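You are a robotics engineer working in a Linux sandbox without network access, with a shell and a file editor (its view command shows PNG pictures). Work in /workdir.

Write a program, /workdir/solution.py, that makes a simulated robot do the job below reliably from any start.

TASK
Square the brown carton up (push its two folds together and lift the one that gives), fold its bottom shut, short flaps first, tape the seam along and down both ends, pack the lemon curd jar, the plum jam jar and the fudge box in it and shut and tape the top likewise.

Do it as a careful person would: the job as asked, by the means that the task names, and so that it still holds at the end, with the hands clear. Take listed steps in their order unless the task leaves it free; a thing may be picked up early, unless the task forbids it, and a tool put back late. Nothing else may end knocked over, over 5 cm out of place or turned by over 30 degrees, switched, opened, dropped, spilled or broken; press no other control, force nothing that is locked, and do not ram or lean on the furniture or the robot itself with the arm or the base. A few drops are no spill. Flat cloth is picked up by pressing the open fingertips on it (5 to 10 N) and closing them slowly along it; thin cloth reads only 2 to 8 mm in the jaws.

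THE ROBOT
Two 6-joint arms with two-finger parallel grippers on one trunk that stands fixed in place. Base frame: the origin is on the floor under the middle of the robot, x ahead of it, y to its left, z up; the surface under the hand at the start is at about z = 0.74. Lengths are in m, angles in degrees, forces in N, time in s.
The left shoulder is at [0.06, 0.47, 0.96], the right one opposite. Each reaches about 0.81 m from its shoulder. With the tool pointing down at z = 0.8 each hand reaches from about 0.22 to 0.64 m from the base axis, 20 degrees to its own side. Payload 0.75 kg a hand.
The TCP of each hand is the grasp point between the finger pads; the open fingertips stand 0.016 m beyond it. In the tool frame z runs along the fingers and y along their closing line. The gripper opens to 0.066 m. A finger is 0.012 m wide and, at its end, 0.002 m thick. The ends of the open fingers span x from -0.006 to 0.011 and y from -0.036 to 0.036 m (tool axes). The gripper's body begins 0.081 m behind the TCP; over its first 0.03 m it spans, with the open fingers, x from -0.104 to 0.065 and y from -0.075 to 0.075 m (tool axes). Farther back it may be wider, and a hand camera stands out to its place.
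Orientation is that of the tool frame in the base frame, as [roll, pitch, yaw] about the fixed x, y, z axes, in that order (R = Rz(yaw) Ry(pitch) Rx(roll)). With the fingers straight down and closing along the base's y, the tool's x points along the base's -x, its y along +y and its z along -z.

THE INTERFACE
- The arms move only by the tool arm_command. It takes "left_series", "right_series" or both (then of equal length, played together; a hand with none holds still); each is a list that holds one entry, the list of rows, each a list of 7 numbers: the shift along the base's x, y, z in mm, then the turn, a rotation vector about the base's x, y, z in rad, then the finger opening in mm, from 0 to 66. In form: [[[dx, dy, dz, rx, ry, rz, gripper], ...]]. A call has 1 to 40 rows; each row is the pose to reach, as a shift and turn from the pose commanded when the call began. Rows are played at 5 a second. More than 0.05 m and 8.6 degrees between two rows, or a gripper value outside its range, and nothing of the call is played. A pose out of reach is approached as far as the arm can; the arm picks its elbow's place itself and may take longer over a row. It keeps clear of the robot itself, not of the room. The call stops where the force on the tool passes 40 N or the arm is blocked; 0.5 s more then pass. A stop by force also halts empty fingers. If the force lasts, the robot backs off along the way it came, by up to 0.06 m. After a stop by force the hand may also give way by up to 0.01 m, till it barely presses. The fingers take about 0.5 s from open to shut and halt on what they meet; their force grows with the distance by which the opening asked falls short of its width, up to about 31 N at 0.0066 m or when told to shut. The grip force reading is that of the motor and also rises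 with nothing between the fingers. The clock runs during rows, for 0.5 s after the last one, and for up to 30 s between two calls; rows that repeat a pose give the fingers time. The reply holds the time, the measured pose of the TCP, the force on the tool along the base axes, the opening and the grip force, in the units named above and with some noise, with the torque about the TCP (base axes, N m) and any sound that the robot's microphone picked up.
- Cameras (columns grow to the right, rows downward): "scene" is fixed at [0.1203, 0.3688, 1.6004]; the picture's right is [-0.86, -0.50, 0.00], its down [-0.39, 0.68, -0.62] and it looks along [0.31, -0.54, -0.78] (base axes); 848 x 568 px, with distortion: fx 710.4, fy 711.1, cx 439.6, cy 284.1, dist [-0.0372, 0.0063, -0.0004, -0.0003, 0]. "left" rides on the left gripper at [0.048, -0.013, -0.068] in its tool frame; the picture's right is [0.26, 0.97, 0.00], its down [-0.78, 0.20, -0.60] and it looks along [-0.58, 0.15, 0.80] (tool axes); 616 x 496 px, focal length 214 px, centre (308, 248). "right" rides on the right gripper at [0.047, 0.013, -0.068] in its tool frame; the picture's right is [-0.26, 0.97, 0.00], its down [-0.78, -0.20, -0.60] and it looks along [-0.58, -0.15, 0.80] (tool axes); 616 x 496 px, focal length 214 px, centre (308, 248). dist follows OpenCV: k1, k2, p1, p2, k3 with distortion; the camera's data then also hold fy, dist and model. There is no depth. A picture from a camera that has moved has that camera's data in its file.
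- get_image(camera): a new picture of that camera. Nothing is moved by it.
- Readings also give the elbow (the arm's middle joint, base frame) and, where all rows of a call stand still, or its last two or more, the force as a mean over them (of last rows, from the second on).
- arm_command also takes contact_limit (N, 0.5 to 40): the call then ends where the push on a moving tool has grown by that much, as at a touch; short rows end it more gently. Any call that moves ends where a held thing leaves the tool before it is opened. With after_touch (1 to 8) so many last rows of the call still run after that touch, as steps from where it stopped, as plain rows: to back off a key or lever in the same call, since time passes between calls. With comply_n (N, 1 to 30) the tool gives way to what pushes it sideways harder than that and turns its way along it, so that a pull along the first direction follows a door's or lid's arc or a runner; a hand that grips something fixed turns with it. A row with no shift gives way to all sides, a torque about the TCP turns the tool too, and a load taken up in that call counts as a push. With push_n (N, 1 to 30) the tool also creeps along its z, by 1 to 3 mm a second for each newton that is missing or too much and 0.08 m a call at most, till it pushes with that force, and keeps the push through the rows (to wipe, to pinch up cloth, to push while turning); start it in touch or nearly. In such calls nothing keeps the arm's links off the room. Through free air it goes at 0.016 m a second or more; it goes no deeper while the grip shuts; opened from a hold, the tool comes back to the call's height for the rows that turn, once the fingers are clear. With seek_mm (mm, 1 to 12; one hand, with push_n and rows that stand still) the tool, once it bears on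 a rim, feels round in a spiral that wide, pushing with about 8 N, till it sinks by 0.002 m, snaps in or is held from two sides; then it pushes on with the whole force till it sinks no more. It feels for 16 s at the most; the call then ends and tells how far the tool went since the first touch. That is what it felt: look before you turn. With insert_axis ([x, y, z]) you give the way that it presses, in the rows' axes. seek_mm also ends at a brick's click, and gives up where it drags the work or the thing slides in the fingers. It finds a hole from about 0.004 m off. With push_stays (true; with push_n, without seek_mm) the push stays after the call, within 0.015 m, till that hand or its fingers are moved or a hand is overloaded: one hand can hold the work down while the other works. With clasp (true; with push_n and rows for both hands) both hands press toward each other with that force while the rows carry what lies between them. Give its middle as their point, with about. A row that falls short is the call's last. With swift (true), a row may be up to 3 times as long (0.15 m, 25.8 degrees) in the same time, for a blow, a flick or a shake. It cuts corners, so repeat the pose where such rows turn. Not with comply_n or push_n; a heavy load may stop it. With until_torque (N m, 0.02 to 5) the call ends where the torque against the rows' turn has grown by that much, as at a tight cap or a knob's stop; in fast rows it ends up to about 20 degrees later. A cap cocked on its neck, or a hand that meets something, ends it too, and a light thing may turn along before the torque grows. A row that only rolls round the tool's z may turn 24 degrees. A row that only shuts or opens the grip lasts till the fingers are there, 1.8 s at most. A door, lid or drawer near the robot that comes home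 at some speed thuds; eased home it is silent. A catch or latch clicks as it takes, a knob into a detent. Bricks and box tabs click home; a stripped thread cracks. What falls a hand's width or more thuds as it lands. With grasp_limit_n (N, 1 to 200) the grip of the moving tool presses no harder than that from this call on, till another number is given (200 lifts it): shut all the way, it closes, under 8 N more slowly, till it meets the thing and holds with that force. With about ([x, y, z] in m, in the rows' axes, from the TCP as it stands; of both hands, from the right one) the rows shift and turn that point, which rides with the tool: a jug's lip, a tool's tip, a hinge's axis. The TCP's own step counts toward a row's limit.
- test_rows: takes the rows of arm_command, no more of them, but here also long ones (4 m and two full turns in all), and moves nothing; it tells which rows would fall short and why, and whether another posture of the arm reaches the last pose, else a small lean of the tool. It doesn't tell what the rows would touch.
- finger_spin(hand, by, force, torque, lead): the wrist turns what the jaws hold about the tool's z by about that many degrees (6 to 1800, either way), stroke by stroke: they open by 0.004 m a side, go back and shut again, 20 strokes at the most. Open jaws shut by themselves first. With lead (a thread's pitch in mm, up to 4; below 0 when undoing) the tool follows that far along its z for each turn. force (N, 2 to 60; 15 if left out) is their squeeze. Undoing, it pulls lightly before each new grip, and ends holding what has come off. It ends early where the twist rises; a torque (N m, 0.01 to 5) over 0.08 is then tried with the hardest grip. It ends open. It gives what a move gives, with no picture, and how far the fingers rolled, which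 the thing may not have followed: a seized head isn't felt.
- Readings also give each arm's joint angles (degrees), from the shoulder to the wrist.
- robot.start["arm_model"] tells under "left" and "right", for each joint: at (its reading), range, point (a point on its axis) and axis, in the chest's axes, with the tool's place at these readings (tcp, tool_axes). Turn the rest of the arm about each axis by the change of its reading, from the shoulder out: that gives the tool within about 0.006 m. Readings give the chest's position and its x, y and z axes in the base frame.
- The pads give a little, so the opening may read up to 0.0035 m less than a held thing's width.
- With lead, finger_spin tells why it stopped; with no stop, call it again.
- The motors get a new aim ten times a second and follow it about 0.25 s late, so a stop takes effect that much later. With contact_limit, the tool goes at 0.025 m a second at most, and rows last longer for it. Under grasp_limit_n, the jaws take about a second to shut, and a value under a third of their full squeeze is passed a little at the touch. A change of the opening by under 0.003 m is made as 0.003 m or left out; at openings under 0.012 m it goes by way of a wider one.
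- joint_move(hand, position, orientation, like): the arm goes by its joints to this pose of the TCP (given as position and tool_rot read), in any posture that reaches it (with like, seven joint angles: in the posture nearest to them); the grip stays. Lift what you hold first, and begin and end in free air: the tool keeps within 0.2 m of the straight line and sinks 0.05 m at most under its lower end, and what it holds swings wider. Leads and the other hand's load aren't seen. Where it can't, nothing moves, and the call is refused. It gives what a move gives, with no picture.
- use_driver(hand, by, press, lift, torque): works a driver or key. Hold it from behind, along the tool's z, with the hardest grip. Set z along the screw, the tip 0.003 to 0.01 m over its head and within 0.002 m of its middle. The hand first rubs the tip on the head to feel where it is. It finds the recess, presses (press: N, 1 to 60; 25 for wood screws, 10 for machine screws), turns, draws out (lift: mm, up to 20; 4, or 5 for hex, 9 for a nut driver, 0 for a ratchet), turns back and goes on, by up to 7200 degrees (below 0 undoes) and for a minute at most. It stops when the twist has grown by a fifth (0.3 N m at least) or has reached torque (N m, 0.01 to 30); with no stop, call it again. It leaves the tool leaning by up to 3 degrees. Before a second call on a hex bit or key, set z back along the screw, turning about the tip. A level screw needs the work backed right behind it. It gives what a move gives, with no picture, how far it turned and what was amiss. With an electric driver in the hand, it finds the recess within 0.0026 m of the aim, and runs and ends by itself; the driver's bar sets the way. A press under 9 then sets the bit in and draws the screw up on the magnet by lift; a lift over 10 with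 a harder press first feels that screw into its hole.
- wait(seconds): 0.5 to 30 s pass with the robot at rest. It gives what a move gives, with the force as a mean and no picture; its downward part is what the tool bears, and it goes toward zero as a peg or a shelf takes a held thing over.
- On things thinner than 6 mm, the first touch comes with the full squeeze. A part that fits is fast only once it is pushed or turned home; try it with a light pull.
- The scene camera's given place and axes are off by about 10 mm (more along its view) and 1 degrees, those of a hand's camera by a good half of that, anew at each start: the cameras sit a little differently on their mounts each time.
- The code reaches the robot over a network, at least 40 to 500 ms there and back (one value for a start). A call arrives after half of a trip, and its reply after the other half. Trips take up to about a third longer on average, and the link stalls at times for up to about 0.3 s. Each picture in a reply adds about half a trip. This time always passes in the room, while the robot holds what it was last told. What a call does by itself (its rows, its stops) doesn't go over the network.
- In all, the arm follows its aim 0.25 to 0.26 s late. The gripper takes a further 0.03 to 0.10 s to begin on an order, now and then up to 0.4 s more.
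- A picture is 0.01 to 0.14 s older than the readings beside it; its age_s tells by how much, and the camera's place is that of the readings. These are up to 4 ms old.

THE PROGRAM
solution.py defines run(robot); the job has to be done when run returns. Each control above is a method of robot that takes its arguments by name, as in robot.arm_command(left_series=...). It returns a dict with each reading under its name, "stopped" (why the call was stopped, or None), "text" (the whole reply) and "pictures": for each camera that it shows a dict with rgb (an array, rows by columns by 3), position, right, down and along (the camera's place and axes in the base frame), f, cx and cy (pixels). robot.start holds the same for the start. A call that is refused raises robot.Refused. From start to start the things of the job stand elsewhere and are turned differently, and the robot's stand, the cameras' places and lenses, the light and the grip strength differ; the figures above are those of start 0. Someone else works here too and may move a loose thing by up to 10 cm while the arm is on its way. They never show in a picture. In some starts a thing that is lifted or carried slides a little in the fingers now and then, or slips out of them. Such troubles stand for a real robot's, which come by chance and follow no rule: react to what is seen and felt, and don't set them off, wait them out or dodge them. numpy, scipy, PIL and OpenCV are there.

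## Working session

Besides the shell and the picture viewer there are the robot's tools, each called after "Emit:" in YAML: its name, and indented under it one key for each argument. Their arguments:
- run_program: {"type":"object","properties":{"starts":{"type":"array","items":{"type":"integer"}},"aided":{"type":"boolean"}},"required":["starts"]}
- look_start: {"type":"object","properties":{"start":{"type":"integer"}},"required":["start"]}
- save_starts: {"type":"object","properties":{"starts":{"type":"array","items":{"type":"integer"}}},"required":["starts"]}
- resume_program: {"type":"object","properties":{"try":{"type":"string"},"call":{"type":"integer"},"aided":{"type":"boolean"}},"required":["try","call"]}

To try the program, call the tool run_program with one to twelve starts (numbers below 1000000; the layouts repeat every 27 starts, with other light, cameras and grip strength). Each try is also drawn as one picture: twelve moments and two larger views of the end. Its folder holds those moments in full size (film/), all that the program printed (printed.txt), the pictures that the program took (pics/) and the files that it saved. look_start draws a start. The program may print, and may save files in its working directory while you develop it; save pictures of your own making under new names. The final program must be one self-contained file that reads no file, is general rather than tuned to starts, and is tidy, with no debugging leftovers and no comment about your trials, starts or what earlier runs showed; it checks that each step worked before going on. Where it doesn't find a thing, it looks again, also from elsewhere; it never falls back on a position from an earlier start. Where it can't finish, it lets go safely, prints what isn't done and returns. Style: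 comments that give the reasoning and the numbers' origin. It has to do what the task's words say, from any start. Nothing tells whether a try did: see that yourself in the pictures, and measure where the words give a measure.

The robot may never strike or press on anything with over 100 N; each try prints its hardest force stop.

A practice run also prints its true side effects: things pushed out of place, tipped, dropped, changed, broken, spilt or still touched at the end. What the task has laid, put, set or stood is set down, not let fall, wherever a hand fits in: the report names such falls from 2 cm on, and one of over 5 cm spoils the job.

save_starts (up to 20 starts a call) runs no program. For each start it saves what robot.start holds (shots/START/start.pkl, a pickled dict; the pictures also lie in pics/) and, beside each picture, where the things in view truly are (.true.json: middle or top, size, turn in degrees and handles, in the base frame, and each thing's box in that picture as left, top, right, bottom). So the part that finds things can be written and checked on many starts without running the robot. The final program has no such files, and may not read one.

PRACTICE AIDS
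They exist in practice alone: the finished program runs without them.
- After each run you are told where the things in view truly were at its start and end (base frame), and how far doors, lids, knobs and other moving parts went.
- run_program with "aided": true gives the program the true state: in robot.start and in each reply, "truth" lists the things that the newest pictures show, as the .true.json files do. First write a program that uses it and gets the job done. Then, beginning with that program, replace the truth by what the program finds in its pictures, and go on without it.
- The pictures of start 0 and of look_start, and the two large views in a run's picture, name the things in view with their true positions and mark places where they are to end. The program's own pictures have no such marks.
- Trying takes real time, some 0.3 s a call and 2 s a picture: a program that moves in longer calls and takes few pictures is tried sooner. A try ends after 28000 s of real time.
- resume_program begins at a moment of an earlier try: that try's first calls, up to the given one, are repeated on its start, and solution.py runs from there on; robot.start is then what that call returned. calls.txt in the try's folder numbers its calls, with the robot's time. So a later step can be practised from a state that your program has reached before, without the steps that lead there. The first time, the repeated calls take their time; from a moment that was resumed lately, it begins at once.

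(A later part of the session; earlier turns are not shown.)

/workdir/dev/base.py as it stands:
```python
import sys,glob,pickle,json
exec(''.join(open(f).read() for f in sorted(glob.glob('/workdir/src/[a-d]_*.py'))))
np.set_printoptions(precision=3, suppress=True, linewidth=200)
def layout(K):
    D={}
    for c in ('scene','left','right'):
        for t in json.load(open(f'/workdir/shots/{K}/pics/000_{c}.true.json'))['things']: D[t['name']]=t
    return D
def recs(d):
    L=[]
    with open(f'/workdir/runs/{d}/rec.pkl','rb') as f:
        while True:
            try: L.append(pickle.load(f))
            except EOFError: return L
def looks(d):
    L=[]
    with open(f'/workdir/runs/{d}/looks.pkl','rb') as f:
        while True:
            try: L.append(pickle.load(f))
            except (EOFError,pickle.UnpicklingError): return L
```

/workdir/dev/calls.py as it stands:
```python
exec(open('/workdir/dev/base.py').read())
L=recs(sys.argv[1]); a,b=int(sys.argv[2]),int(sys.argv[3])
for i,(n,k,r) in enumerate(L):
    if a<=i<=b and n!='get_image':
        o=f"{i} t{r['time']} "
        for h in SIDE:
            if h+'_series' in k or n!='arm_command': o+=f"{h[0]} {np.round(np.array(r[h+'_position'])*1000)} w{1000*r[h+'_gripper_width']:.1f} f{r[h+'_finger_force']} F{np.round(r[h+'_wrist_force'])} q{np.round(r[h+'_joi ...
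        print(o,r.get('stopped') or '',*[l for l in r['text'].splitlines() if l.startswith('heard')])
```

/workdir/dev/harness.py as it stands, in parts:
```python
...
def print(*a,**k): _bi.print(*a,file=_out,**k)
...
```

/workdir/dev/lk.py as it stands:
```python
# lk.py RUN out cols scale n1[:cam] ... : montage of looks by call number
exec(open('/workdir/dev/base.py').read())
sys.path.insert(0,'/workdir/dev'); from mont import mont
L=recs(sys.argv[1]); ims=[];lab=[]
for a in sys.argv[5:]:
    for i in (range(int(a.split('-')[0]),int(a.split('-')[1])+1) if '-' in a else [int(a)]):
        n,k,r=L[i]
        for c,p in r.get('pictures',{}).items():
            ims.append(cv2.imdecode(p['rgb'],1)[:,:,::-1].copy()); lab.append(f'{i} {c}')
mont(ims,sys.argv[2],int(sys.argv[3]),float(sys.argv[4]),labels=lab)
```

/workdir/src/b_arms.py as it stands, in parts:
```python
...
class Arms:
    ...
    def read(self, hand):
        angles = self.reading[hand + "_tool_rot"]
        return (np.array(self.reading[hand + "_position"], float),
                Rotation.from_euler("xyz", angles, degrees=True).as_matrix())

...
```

```bash
cd /workdir && python3 dev/calls.py 068_start11 253 282 && python3 dev/lk.py 068_start11 v/a.png 4 0.48 254-283
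```

```text
254 t400.9 l [ 463.   56. 1001.] w0.0 f24.0 F[-9.  4.  1.] q[  26   46    0   65   85   87 -109] r [ 338. -242. 1001.] w55.7 f0.1 F[ 6.  1. -5.] q[ 13   3   0 152 126  79  21]  
255 t402.1 l [463.  56. 924.] w0.0 f23.8 F[ 1. -1.  3.] q[  26   54    0   66   86   86 -118] r [ 333. -243.  922.] w55.7 f0.1 F[-4. -1.  4.] q[ 13  25   0 152 127  92   3]  
259 t404.7 l [439.  -2. 890.] w0.0 f23.7 F[-6.  6.  2.] q[  32   58    0   63   89   80 -120] r [ 363. -180.  892.] w55.7 f0.1 F[-4. -4.  5.] q[ 26  34   0 141 141  90   3]  
260 t406.1 l [439.  -2. 890.] w0.0 f23.4 F[-3. 15.  2.] q[  32   59    0   63   90   80 -120] r [ 364. -180.  892.] w55.7 f0.1 F[ -8. -12.   8.] q[ 26  34   0 140 141  90   3]  
261 t407.2 l [439.  -2. 907.] w0.0 f24.1 F[14.  2. -6.] q[  32   57    0   63   89   80 -117] r [ 366. -181.  921.] w55.9 f0.1 F[ 0. -6. -8.] q[ 26  27   0 142 140  86   7]  
263 t410.7 l [395.  17. 893.] w0.0 f23.6 F[4. 6. 5.] q[  33   51    0   79   91   81 -130] r [ 311. -157.  891.] w55.0 f0.0 F[-6. -8.  8.] q[ 34  31   0 146 144  88 -88]  
264 t412.4 l [394.  17. 854.] w0.0 f24.1 F[-1. 12.  8.] q[  33   57    0   77   92   82 -133] r [ 311. -158.  849.] w54.8 f0.0 F[-6. -9.  9.] q[ 34  42   0 143 144  94 -92]  
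265 t414.6 l [410.  62. 848.] w0.0 f24.2 F[ 8. -4. -6.] q[  28   56    0   79   87   85 -133] r [ 291. -202.  858.] w55.7 f0.0 F[ 2.  1. -9.] q[ 26  39   0 151 136  97 -96]  
266 t415.9 l [459.  58. 906.] w0.0 f23.9 F[-8.  3.  2.] q[  26   56    0   65   85   88 -120] r [ 322. -238.  903.] w55.7 f0.1 F[-2.  0. -6.] q[ 13  28   0 151 124  91 -68]  
270 t418.3 l [427.   7. 874.] w0.0 f24.1 F[-6.  5.  4.] q[  32   59    0   66   89   82 -123] r [ 348. -170.  878.] w55.7 f0.0 F[-3. -4.  4.] q[ 27  35   0 140 137  88 -67]  
271 t419.6 l [429.   6. 873.] w0.0 f24.1 F[ 1. 12.  1.] q[  32   59    0   66   89   81 -123] r [ 349. -169.  878.] w55.7 f0.1 F[ -7. -11.   3.] q[ 27  35   0 140 138  88 -67]  
272 t420.8 l [431.   6. 895.] w0.0 f23.7 F[15.  2. -6.] q[  32   57    0   66   89   81 -120] r [ 347. -167.  906.] w55.7 f0.0 F[-1. -5. -8.] q[ 28  28   0 141 137  84 -62]  
274 t424.3 l [413.   9. 860.] w0.0 f23.7 F[-2. 12.  9.] q[  33   59    0   70   91   81 -128] r [ 329. -166.  860.] w55.4 f0.1 F[ -7. -12.  10.] q[  32   34    0  144  144   84 -158]  
275 t426.1 l [413.  10. 818.] w0.0 f23.3 F[-2. 13. 10.] q[  33   65    0   67   92   82 -131] r [ 332. -167.  819.] w55.4 f0.1 F[ -6. -10.  10.] q[  32   44    0  140  145   90 -163]  
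276 t428.2 l [428.  53. 812.] w0.0 f23.3 F[ 9. -6. -6.] q[  28   64    0   69   87   85 -131] r [ 308. -210.  825.] w55.7 f0.1 F[ 2.  1. -7.] q[  24   43    0  148  136   93 -168]  
277 t430.0 l [431.  51. 976.] w0.0 f24.2 F[ 2. -2. -4.] q[  28   44    0   73   86   86 -115] r [ 306. -212.  990.] w55.7 f0.0 F[-2. -1. -5.] q[  24   -6    0  154  129   63 -135]  
278 t435.6 l [415.  -1. 965.] w66.0 f0.0 F[ 8. -9. -1.] q[47 29  0 74 23 49  6] r [ 335. -168.  985.] w65.8 f0.0 F[-4. -4. -1.] q[ 45   1   0 104   6  59  67]  
282 t439.8 l [421.  80. 874.] w66.0 f0.1 F[-3.  2. -3.] q[ 41  25   0  99  35  30 -11] r [ 311. -190.  920.] w66.0 f0.5 F[-3. -3.  2.] q[ 44  -2   0 123  11  38  58]  stopped in row 15 (right hand): the force on the tool passed its limit at 45 N (the readings are from after the stop); the commanded pose is now the measured oneTraceback (most recent call last):
  File "/workdir/dev/lk.py", line 7, in <module>
    n,k,r=L[i]
          ~^^^
IndexError: list index out of range
```

View /workdir/v/a.png

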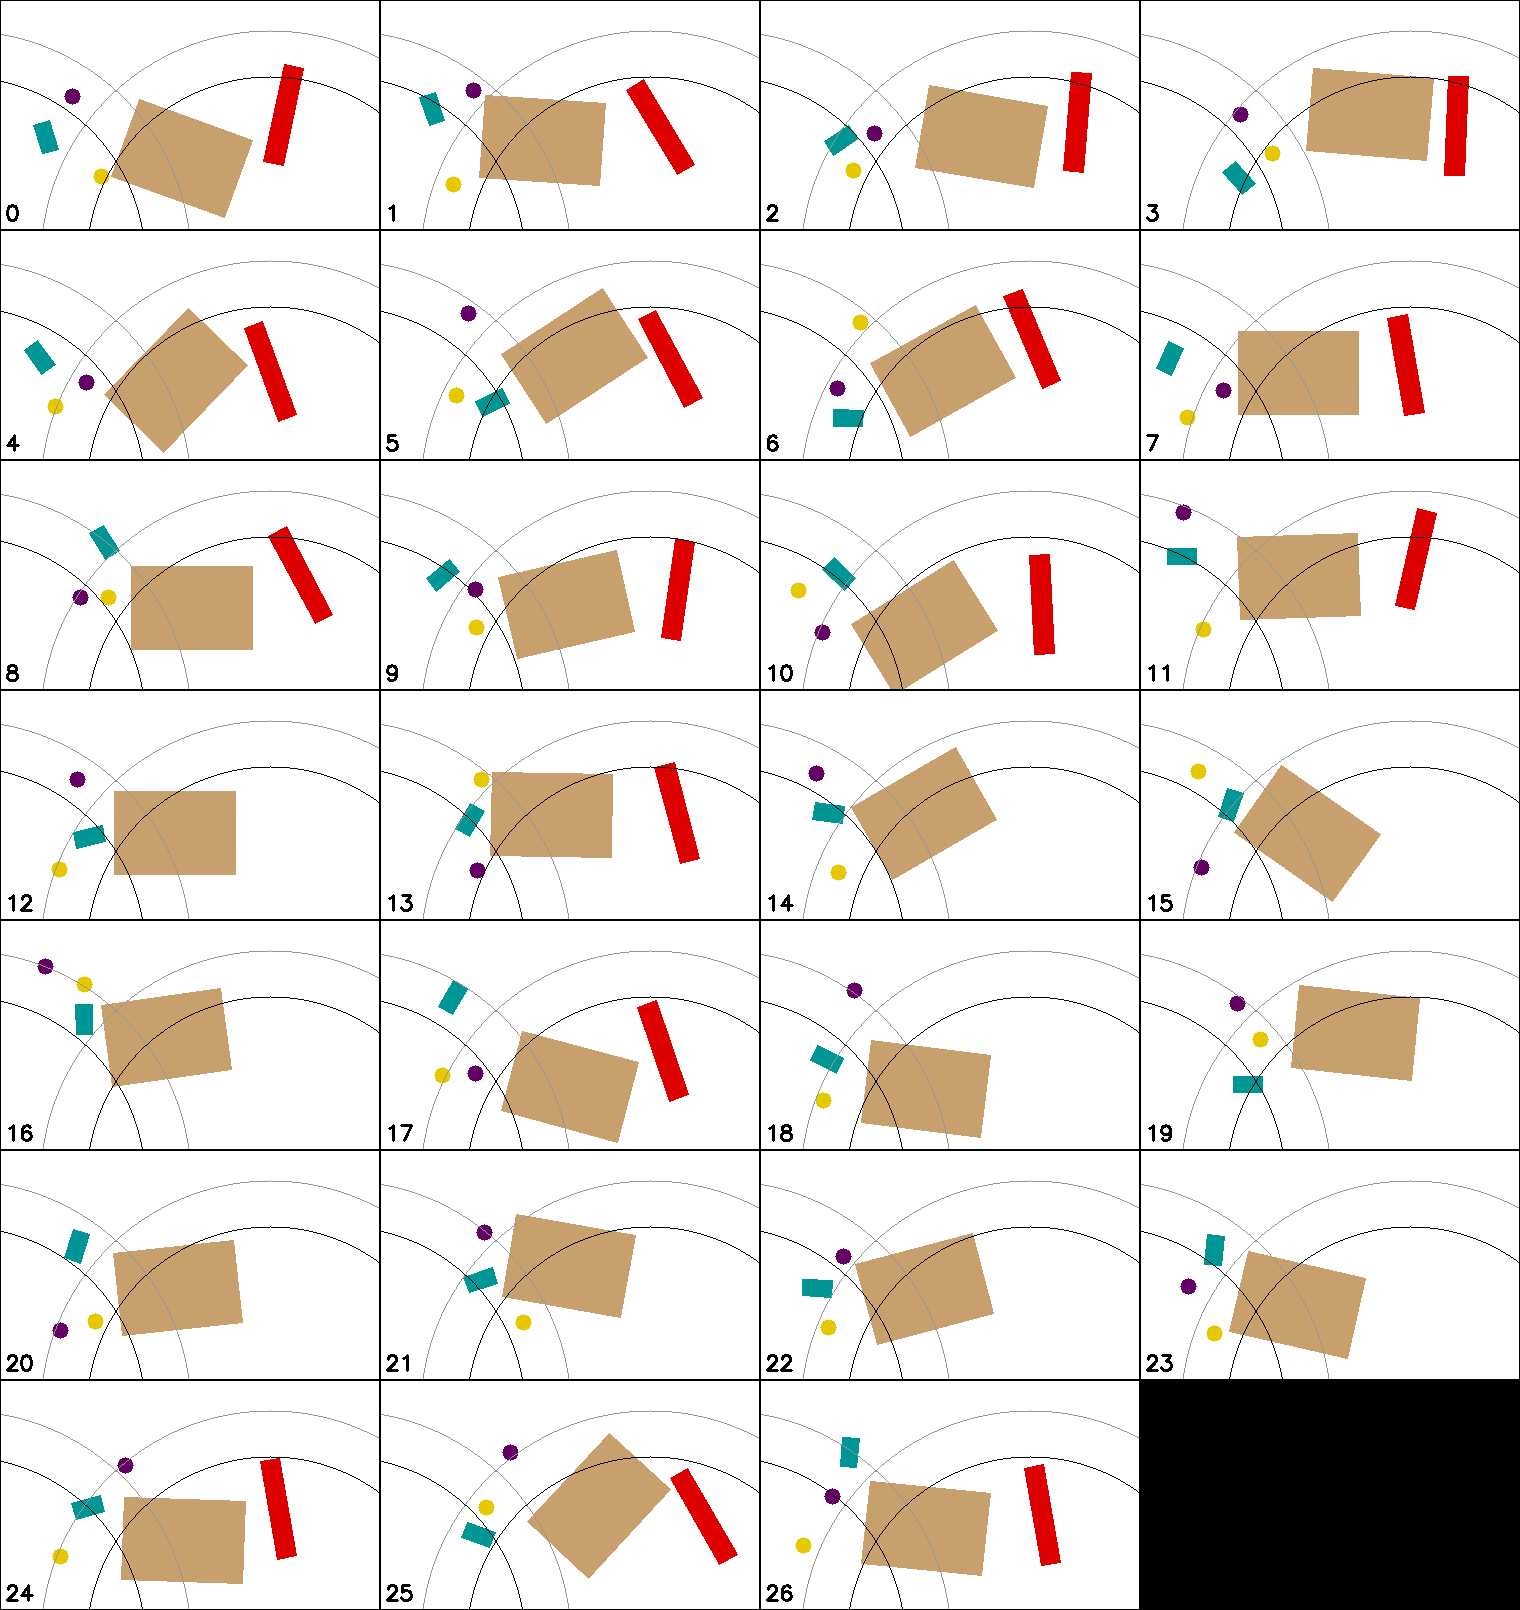

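```bash
cd /workdir && python3 dev/lk.py 068_start11 v/a.png 4 0.46 254-282
```

```text
(no output)
```

View /workdir/v/a.png

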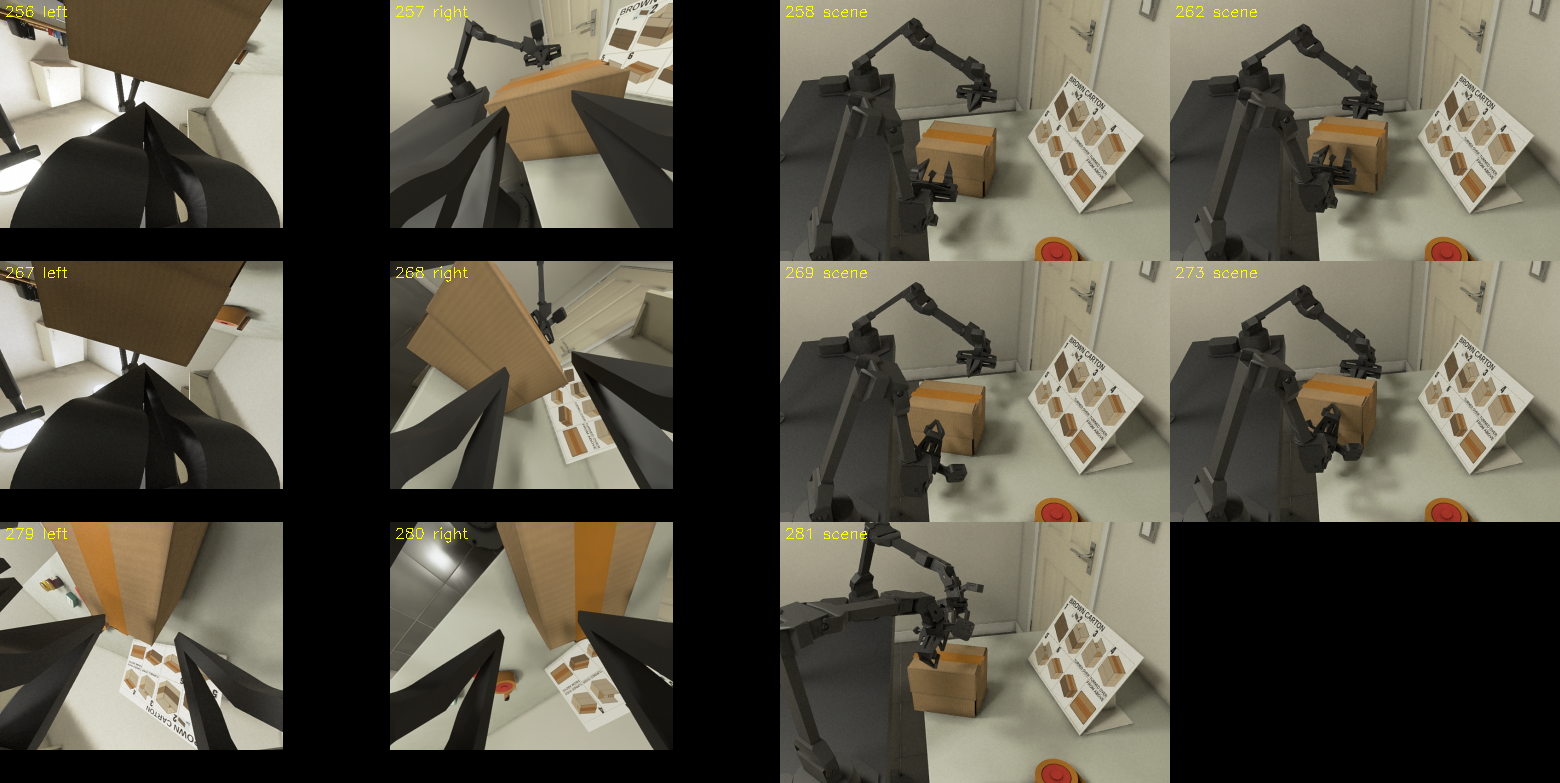

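```bash
cd /workdir && grep -n "est \[" runs/068_start11/out.txt | cut -c1-190; sed -n 1,80p dev/f1.py
```

```text
109:[207] tape est [ 426. -339.   25.] true [ 425. -338.   25.] lean 59 box [ 1. -1.] M 0.08 LF 25 q6 76
110:[208] tape est [ 301. -293.   28.] true [ 307. -288.   24.] lean 11 box [ 1. -1.] M 0.12 LF 25 q6 52
111:[209] tape est [151. -95.  29.] true [158. -88.  24.] lean 13 box [ 1. -1.] M 0.08 LF 25 q6 52
112:[210] tape est [151.   2. -24.] true [158.   9. -28.] lean 13 box [ 1. -1.] M 0.32 LF 24 q6 42
115:[214] roll(np.float64(0.13125), np.float64(-0.052), 10) est [135.   8. -46.] true [133.   8. -47.] lean 10 box [0. 0.] M -0.01 LF 25 q6 43
116:[215] roll(np.float64(0.12834205347874794), np.float64(-0.056585236657276106), 10) est [130.  -1. -62.] true [129.  -1. -63.] lean 9 box [0. 0.] M 0.22 LF 24 q6 42
117:[216] roll(np.float64(0.12955644094728794), np.float64(-0.0487186300827093), 10) est [129.  -2. -58.] true [129.  -2. -59.] lean 9 box [0. 0.] M 0.10 LF 25 q6 44
118:[217] roll(np.float64(0.13150442036522683), np.float64(-0.04367318641983521), 10) est [131.  -0. -49.] true [130.  -1. -51.] lean 9 box [0. 0.] M 0.07 LF 26 q6 44
119:[218] roll(0.11925, -0.052, 10, -3.5, 0) est [113.   4. -50.] true [121.   3. -52.] lean 8 box [0. 0.] M -0.95 LF 26 q6 45
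120:[219] roll(0.11925, -0.04, 10, -3.5, -2) est [108.   2. -44.] true [122.   5. -46.] lean 9 box [0. 0.] M -0.88 LF 25 q6 46 rip
121:[220] roll(0.11925, -0.02, 10, -1.5, -2) est [111.   7. -25.] true [121.  11. -27.] lean 10 box [0. 0.] M -0.16 LF 25 q6 48
122:[221] roll(0.11925, 0, 10, -1.5, -2) est [111.   7.  -5.] true [122.  11.  -7.] lean 10 box [0. 0.] M -0.14 LF 25 q6 51
123:[222] roll(0.11925, 0.018, 12, -1.5) est [108.   6.   8.] true [114.   9.   6.] lean 10 box [0. 0.] M -0.03 LF 24 q6 52
124:[223] roll(np.float64(0.10099999999999999), np.float64(0.0175), 15) est [106.   7.  15.] true [110.  12.  14.] lean 16 box [0. 0.] M 0.25 LF 25 q6 47
125:[224] roll(np.float64(0.09706751524784585), np.float64(0.0195182964356707), 15) est [103.   0.  17.] true [107.   4.  16.] lean 16 box [0. 0.] M 0.25 LF 24 q6 47
126:[225] roll(np.float64(0.09706751524784585), 0.0125, 15, 0, 4) est [105.   1.  14.] true [110.   7.  13.] lean 17 box [0. 0.] M 0.02 LF 25 q6 46
127:[226] roll(0.04, 0.0125, 25, -2.5, 4) est [20.  9. 10.] true [28. 12. 11.] lean 21 box [0. 0.] M -0.22 LF 25 q6 36 rip rip rip
128:[227] roll(0.04, 0.0125, 25, 0, 3) est [35.  4.  9.] true [41.  8. 11.] lean 24 box [0. 0.] M 0.29 LF 25 q6 35
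129:[228] tape est [36.  4.  9.] true [43.  8. 12.] lean 25 box [0. 0.] M 0.28 LF 22 q6 35
130:[229] roll(-0.02, 0.0125, 38, -2.5, 4) est [-49.  10.   4.] true [-41.  14.  12.] lean 33 box [-0.  2.] M -0.10 LF 23 q6 37 rip rip
131:[230] roll(-0.05, 0.0125, 48, -2.5, 4) est [-82.  11.   1.] true [-77.  17.  12.] lean 42 box [-1.  2.] M 0.09 LF 22 q6 46
132:[231] roll(-0.105, 0.0125, 58, -2.5, 4) est [-137.    2.  -17.] true [-136.   12.   -5.] lean 49 box [-1.  2.] M 0.49 LF 23 q6 60 rip
133:[232] roll(np.float64(-0.12925), np.float64(-0.02142936658191511), 58) est [-123.    4.  -10.] true [-123.   14.    3.] lean 60 box [-1.  2.] M 0.56 LF 22 q6 65
134:[233] roll(np.float64(-0.13441806236880083), np.float64(-0.03018806991555953), 58) est [-127.    3.  -15.] true [-128.   14.   -2.] lean 60 box [-1.  2.] M 0.53 LF 22 q6 65
135:[234] roll(np.float64(-0.1360439652458163), np.float64(-0.035428254692256744), 58) est [-129.    1.  -20.] true [-130.   11.   -7.] lean 60 box [-1.  2.] M 0.54 LF 22 q6 65
136:[235] roll(np.float64(-0.1260439652458163), np.float64(-0.035428254692256744), 58, 4, 0) est [-94.   2.   1.] true [-97.  12.  12.] lean 66 box [-1.  2.] M 0.51 LF 22 q6 66
137:[236] roll(np.float64(-0.1260439652458163), np.float64(-0.05042825469225675), 58, 4, 2) est [-88.   3.  -7.] true [-88.  15.  11.] lean 70 box [-1.  2.] M -0.88 LF 21 q6 66 rip
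138:[237] roll(np.float64(-0.1260439652458163), np.float64(-0.06542825469225676), 58, 4, 2) est [-87.   3. -17.] true [-83.  17.  12.] lean 75 box [-1.  2.] M -1.13 LF 22 q6 66
139:[238] roll(np.float64(-0.1260439652458163), np.float64(-0.08042825469225676), 58, 4, 2) est [-85.   6. -22.] true [-80.  16.  10.] lean 78 box [-1.  2.] M -1.63 LF 21 q6 66
140:[239] roll(np.float64(-0.1260439652458163), np.float64(-0.08042825469225676), 46, 1) est [-94.  16. -31.] true [-73.  15.  11.] lean 69 box [-0.  2.] M -1.75 LF 22 q6 54 rip
141:[240] roll(np.float64(-0.1260439652458163), np.float64(-0.08042825469225676), 40, 1) est [-90.  17. -29.] true [-63.  14.  13.] lean 64 box [-0.  2.] M -1.85 LF 23 q6 49
142:[241] roll(np.float64(-0.1260439652458163), np.float64(-0.08042825469225676), 35, 1) est [-89.  20. -30.] true [-55.  10.  13.] lean 60 box [-0.  2.] M -1.86 LF 22 q6 43 rip
143:[242] roll(np.float64(-0.1260439652458163), np.float64(-0.08042825469225676), 30, 1) est [-87.  20. -29.] true [-46.   9.  12.] lean 57 box [-0.  2.] M -1.95 LF 22 q6 38
144:[243] tape est [ -43. -193.  128.] true [ -37. -206.  130.] lean 30 box [-0.  1.] M 0.23 LF 22 q6 65 rip snap
145:[244] tape est [ -44. -193.  127.] true [ -38. -204.  129.] lean 30 box [-0.  1.] M 0.19 LF -3 q6 65
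VERB=True
PSI=-25; SPOT=np.array([0.39,-0.085,0])
def box(b,z=0):
    c,u=tube(b); c[2]=z; u=u*np.sign(u[0]); return c,u,np.cross(Z,u)
def turn(b):
    c,u=tube(b); n=np.cross(Z,u)
    p=c-0.0767*n; p[2]=0.935; R=frame(-Z,-n); W=[]
    for f in np.linspace(0,1,12):
        Q=rot(Z,f*(3+PSI+np.degrees(np.arctan2(n[0],n[1])))); q=c+(SPOT-c)*f+Q@(p-c); q[2]=p[2]; W.append((q,Q@R))
    e=np.radians(40); L=frame([0,-np.cos(e),-np.sin(e)],[-1,0,0])
    b.grip['right']=40
    jgo(b,left=ik('left',np.array([0.38,0.15,1.05]),L,False),right=plan('right',[(p+0.085*Z,R)]+W,qnow(b,'right')))
    b.go(right=(p,R,40),v=0.1); b.go(right=(None,R,0),hold=2)
    b.go(right=W,v=0.1,w=30); brief(b,'turned'); b.pic('scene'); b.take(b.r.wait(seconds=0.5))
def press(c,u,s,hh,el,x,g=50,F=0,Fz=0):
    d=-np.cross(Z,u); H=c-0.0767*d; e=np.radians(el)
    z=d*np.cos(e)-Z*np.sin(e); X=d*np.sin(e)+Z*np.cos(e); R=np.column_stack([X,np.cross(z,X),z])
    return loaded('left',H+s*d+hh*Z+x*u-R@[-0.006,0,0.016],R,F*d-Fz*Z)+(g,)
GX=-0.05; GY=-0.0174; RG=np.array([0.141,-0.050,0]); GW=5
def tool_on(c,gx,tilt):
    gy=np.cross(Z,gx); t=np.radians(tilt)
    return c+GX*gx+GY*gy,frame(-Z*np.cos(t)+gx*np.sin(t),-gy)
def fetch(b):
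    G=T(b.last,'red tape gun'); a=np.radians(G['yaw']); gx=np.array([np.cos(a),np.sin(a),0]); c=np.array(G['centre']); c[2]=0.765
    gun.home=c,gx
    p,R=tool_on(c,gx,28)
    jgo(b,right=ik('right',p+0.12*Z,R,False))
    b.go(right=(p+0.04*Z,R,50))
    for i in range(2): b.go(right=(b.cmd['right'][0]+p-b.pose('right')[0],R,50),v=0.05)
    b.go(right=(None,R,0),hold=2); b.pic('right'); info(b,'shut')
    b.go(right=[(p+0.06*Z,R),(p+0.3*Z,R)],v=0.1); b.pic('right'); b.take(b.r.wait(seconds=0.5)); info(b,'lift',True)
def roll(c,u,x,z,lean,Fu=0,Fz=0):
    P=c+x*u+z*Z; G=gunR(-u,lean); p,R=gunpose(P,-u,lean)
    F=Fu*u+Fz*Z; M=np.cross(P-p,F)+np.cross(P-G@RG-p,GW*Z)
    R=rot(G[:,2],np.degrees(M@G[:,2]/14))@R
    return loaded('right',p,R,F+GW*Z,M)
def rel(b,c,u,tag):
    r=b.last; p,R=b.pose('right'); g=gun_truth(b,R@gun.R); A=np.array([u,np.cross(Z,u),Z]); c2,u2,n2=box(b,c[2]); A2=np.array([u2,n2,Z])
    o=f"[{b.n}] {tag} est {np.round(A@(p+R@(gun.p+gun.R@RG)-c)*1000)} "
    if g: o+=f"true {np.round(A2@(g[0]+g[1]@RG-c2)*1000)} lean {np.degrees(np.arctan2(g[1][:,0]@u2,-g[1][2,0])):.0f} roll {np.degrees(np.arcsin(g[1][2,2])):.0f} yaw {np.degrees(np.arcsin(g[1][:,2]@u2)):.0f} slip {np.round(Rot.from_matrix((R@gun.R).T@g[1]).as_rotvec(degrees=True))}"
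    print(o,f"M {A@r['right_moment']@[0,1,0]:.2f} w={r['right_gripper_width']*1000:.1f} LF {r['left_wrist_force'][2]:.0f} box {np.round(A@(c2-c)*1000)[:2]} {np.degrees(np.arcsin(u2@A[1])):.0f} q6={r['right_joint angles'][5]:.0f}",*[l for l in r['text'].split('\n') if l.startswith('heard')])
def tape(b,top,x0=-0.04):
    c,u,n=box(b,top)
    b.go(left=press(c,u,0.097,0,24,x0,Fz=15))
    A=roll(c-0.10*n,u,0.145,0.0,10)
    jgo(b,right=ik('right',*A,False))
    b.go(right=roll(c,u,0.145,-0.05,10),v=0.1)
    b.pic('scene'); b.pic('left'); b.take(b.r.wait(seconds=0.5)); info(b,'upright',True); c,u,n=box(b,top)
    def step(*a): b.go(right=roll(c,u,*a),v=0.04); rel(b,c,u,a)
    step(0.125,-0.052,10); step(0.119,-0.052,10,-3.5); step(0.119,-0.04,10,-3.5,2)
    step(0.119,-0.02,10,-1.5,2); step(0.119,0.0,10,-1.5,2); step(0.119,0.018,12,-1.5,0); b.pic('scene')
    step(0.102,0.018,15); step(0.1,0.0125,15,-1,-4)
    step(0.04,0.0125,25,-2.5,-4); step(0.04,0.0125,25,0,-3); b.pic('left')
    b.go(left=[press(c,u,0.095,0.02,24,x0),press(c,u,0.02,0.02,24,x0),press(c,u,0.02,0,24,x0,Fz=14)],v=0.08); rel(b,c,u,'aside')
    c,u,n=box(b,top)
    step(-0.02,0.0125,38,-2.5,-4); step(-0.09,0.0125,55,-2.5,-4); step(-0.112,0.0125,58,-2.5,-4)
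    step(-0.125,-0.008,58); step(-0.119,-0.008,58,4,-2); step(-0.119,-0.03,58,4,-3); step(-0.119,-0.055,58,4,-3); b.pic('scene')
    for l in (44,38,33): step(-0.12,-0.055,l,1,0)
    step(-0.16,-0.02,45); step(-0.2,0.06,45); b.pic('scene')
def putback(b):
    c,gx=gun.home; G=np.column_stack([gx,np.cross(Z,gx),Z]); R=G@gun.R.T; p=c+0.004*Z-R@gun.p
    jgo(b,right=ik('right',p+0.25*Z,R,False)); info(b,'over')
    b.go(right=(p+0.03*Z,R),v=0.1); info(b,'near'); 
    b.go(right=(p-0.008*Z,R),v=0.03); info(b,'down')
    b.go(right=(None,None,45),hold=2); b.go(right=(p+0.15*Z,R),v=0.1); b.pic('right'); b.take(b.r.wait(seconds=0.5)); print(thing(b,'red tape gun'),gun.home)
def ends(b,top):
    c,u,n=box(b,top)
    b.go(right=roll(c-0.2*n,u,-0.05,0.1,30))
    p,R=b.cmd['left']; b.go(left=[(p+0.06*Z,R),(p+0.08*n+0.12*Z,R)])
    L=look('left',c-0.22*u+0.06*n+0.06*Z,c-0.107*u-0.02*Z,Z); print(ik('left',*L,False))
    jgo(b,left=ik('left',*L,False)); b.pic('left')
def run(robot):
    b=Bot(robot); square(b); flip1(b); shorts(b); turn(b); longs(b); fetch(b); tape(b,0.9145); ends(b,0.9145); putback(b)
def farlook_(b,top):
    c,u,n=box(b,top)
    L=look('right',c+0.21*u-0.12*n+0.04*Z,c+0.107*u-0.03*Z,-Z); print(ik('right',*L,False))
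    b.go(right=(b.cmd['right'][0]+0.12*Z,None)); jgo(b,right=ik('right',*L,False)); b.pic('right')
_r1=run
def run(robot):
    b=Bot(robot); square(b); flip1(b); shorts(b); turn(b); longs(b); fetch(b); tape(b,0.9145); ends(b,0.9145); putback(b); farlook(b,0.9145)
```

```bash
cd /workdir && python3 - <<'E'
exec(open('dev/base.py').read())
L=recs('068_start11')
print([(i,k.get('camera')) for i,(n,k,r) in enumerate(L) if n=='get_image' and i>100])
E
python3 dev/lk.py 068_start11 v/a.png 3 0.8 195-213
```

```text
[(107, 'right'), (108, 'scene'), (114, 'right'), (115, 'scene'), (117, 'left'), (118, 'right'), (119, 'scene'), (140, 'left'), (141, 'right'), (142, 'scene'), (145, 'left'), (146, 'right'), (147, 'scene'), (151, 'scene'), (157, 'left'), (158, 'right'), (159, 'scene'), (170, 'left'), (171, 'right'), (172, 'scene'), (174, 'right'), (175, 'scene'), (182, 'left'), (183, 'right'), (184, 'scene'), (195, 'right'), (196, 'scene'), (198, 'right'), (199, 'scene'), (205, 'right'), (206, 'scene'), (211, 'left'), (212, 'right'), (213, 'scene'), (252, 'right'), (253, 'scene'), (256, 'left'), (257, 'right'), (258, 'scene'), (262, 'scene'), (267, 'left'), (268, 'right'), (269, 'scene'), (273, 'scene'), (279, 'left'), (280, 'right'), (281, 'scene')]
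```

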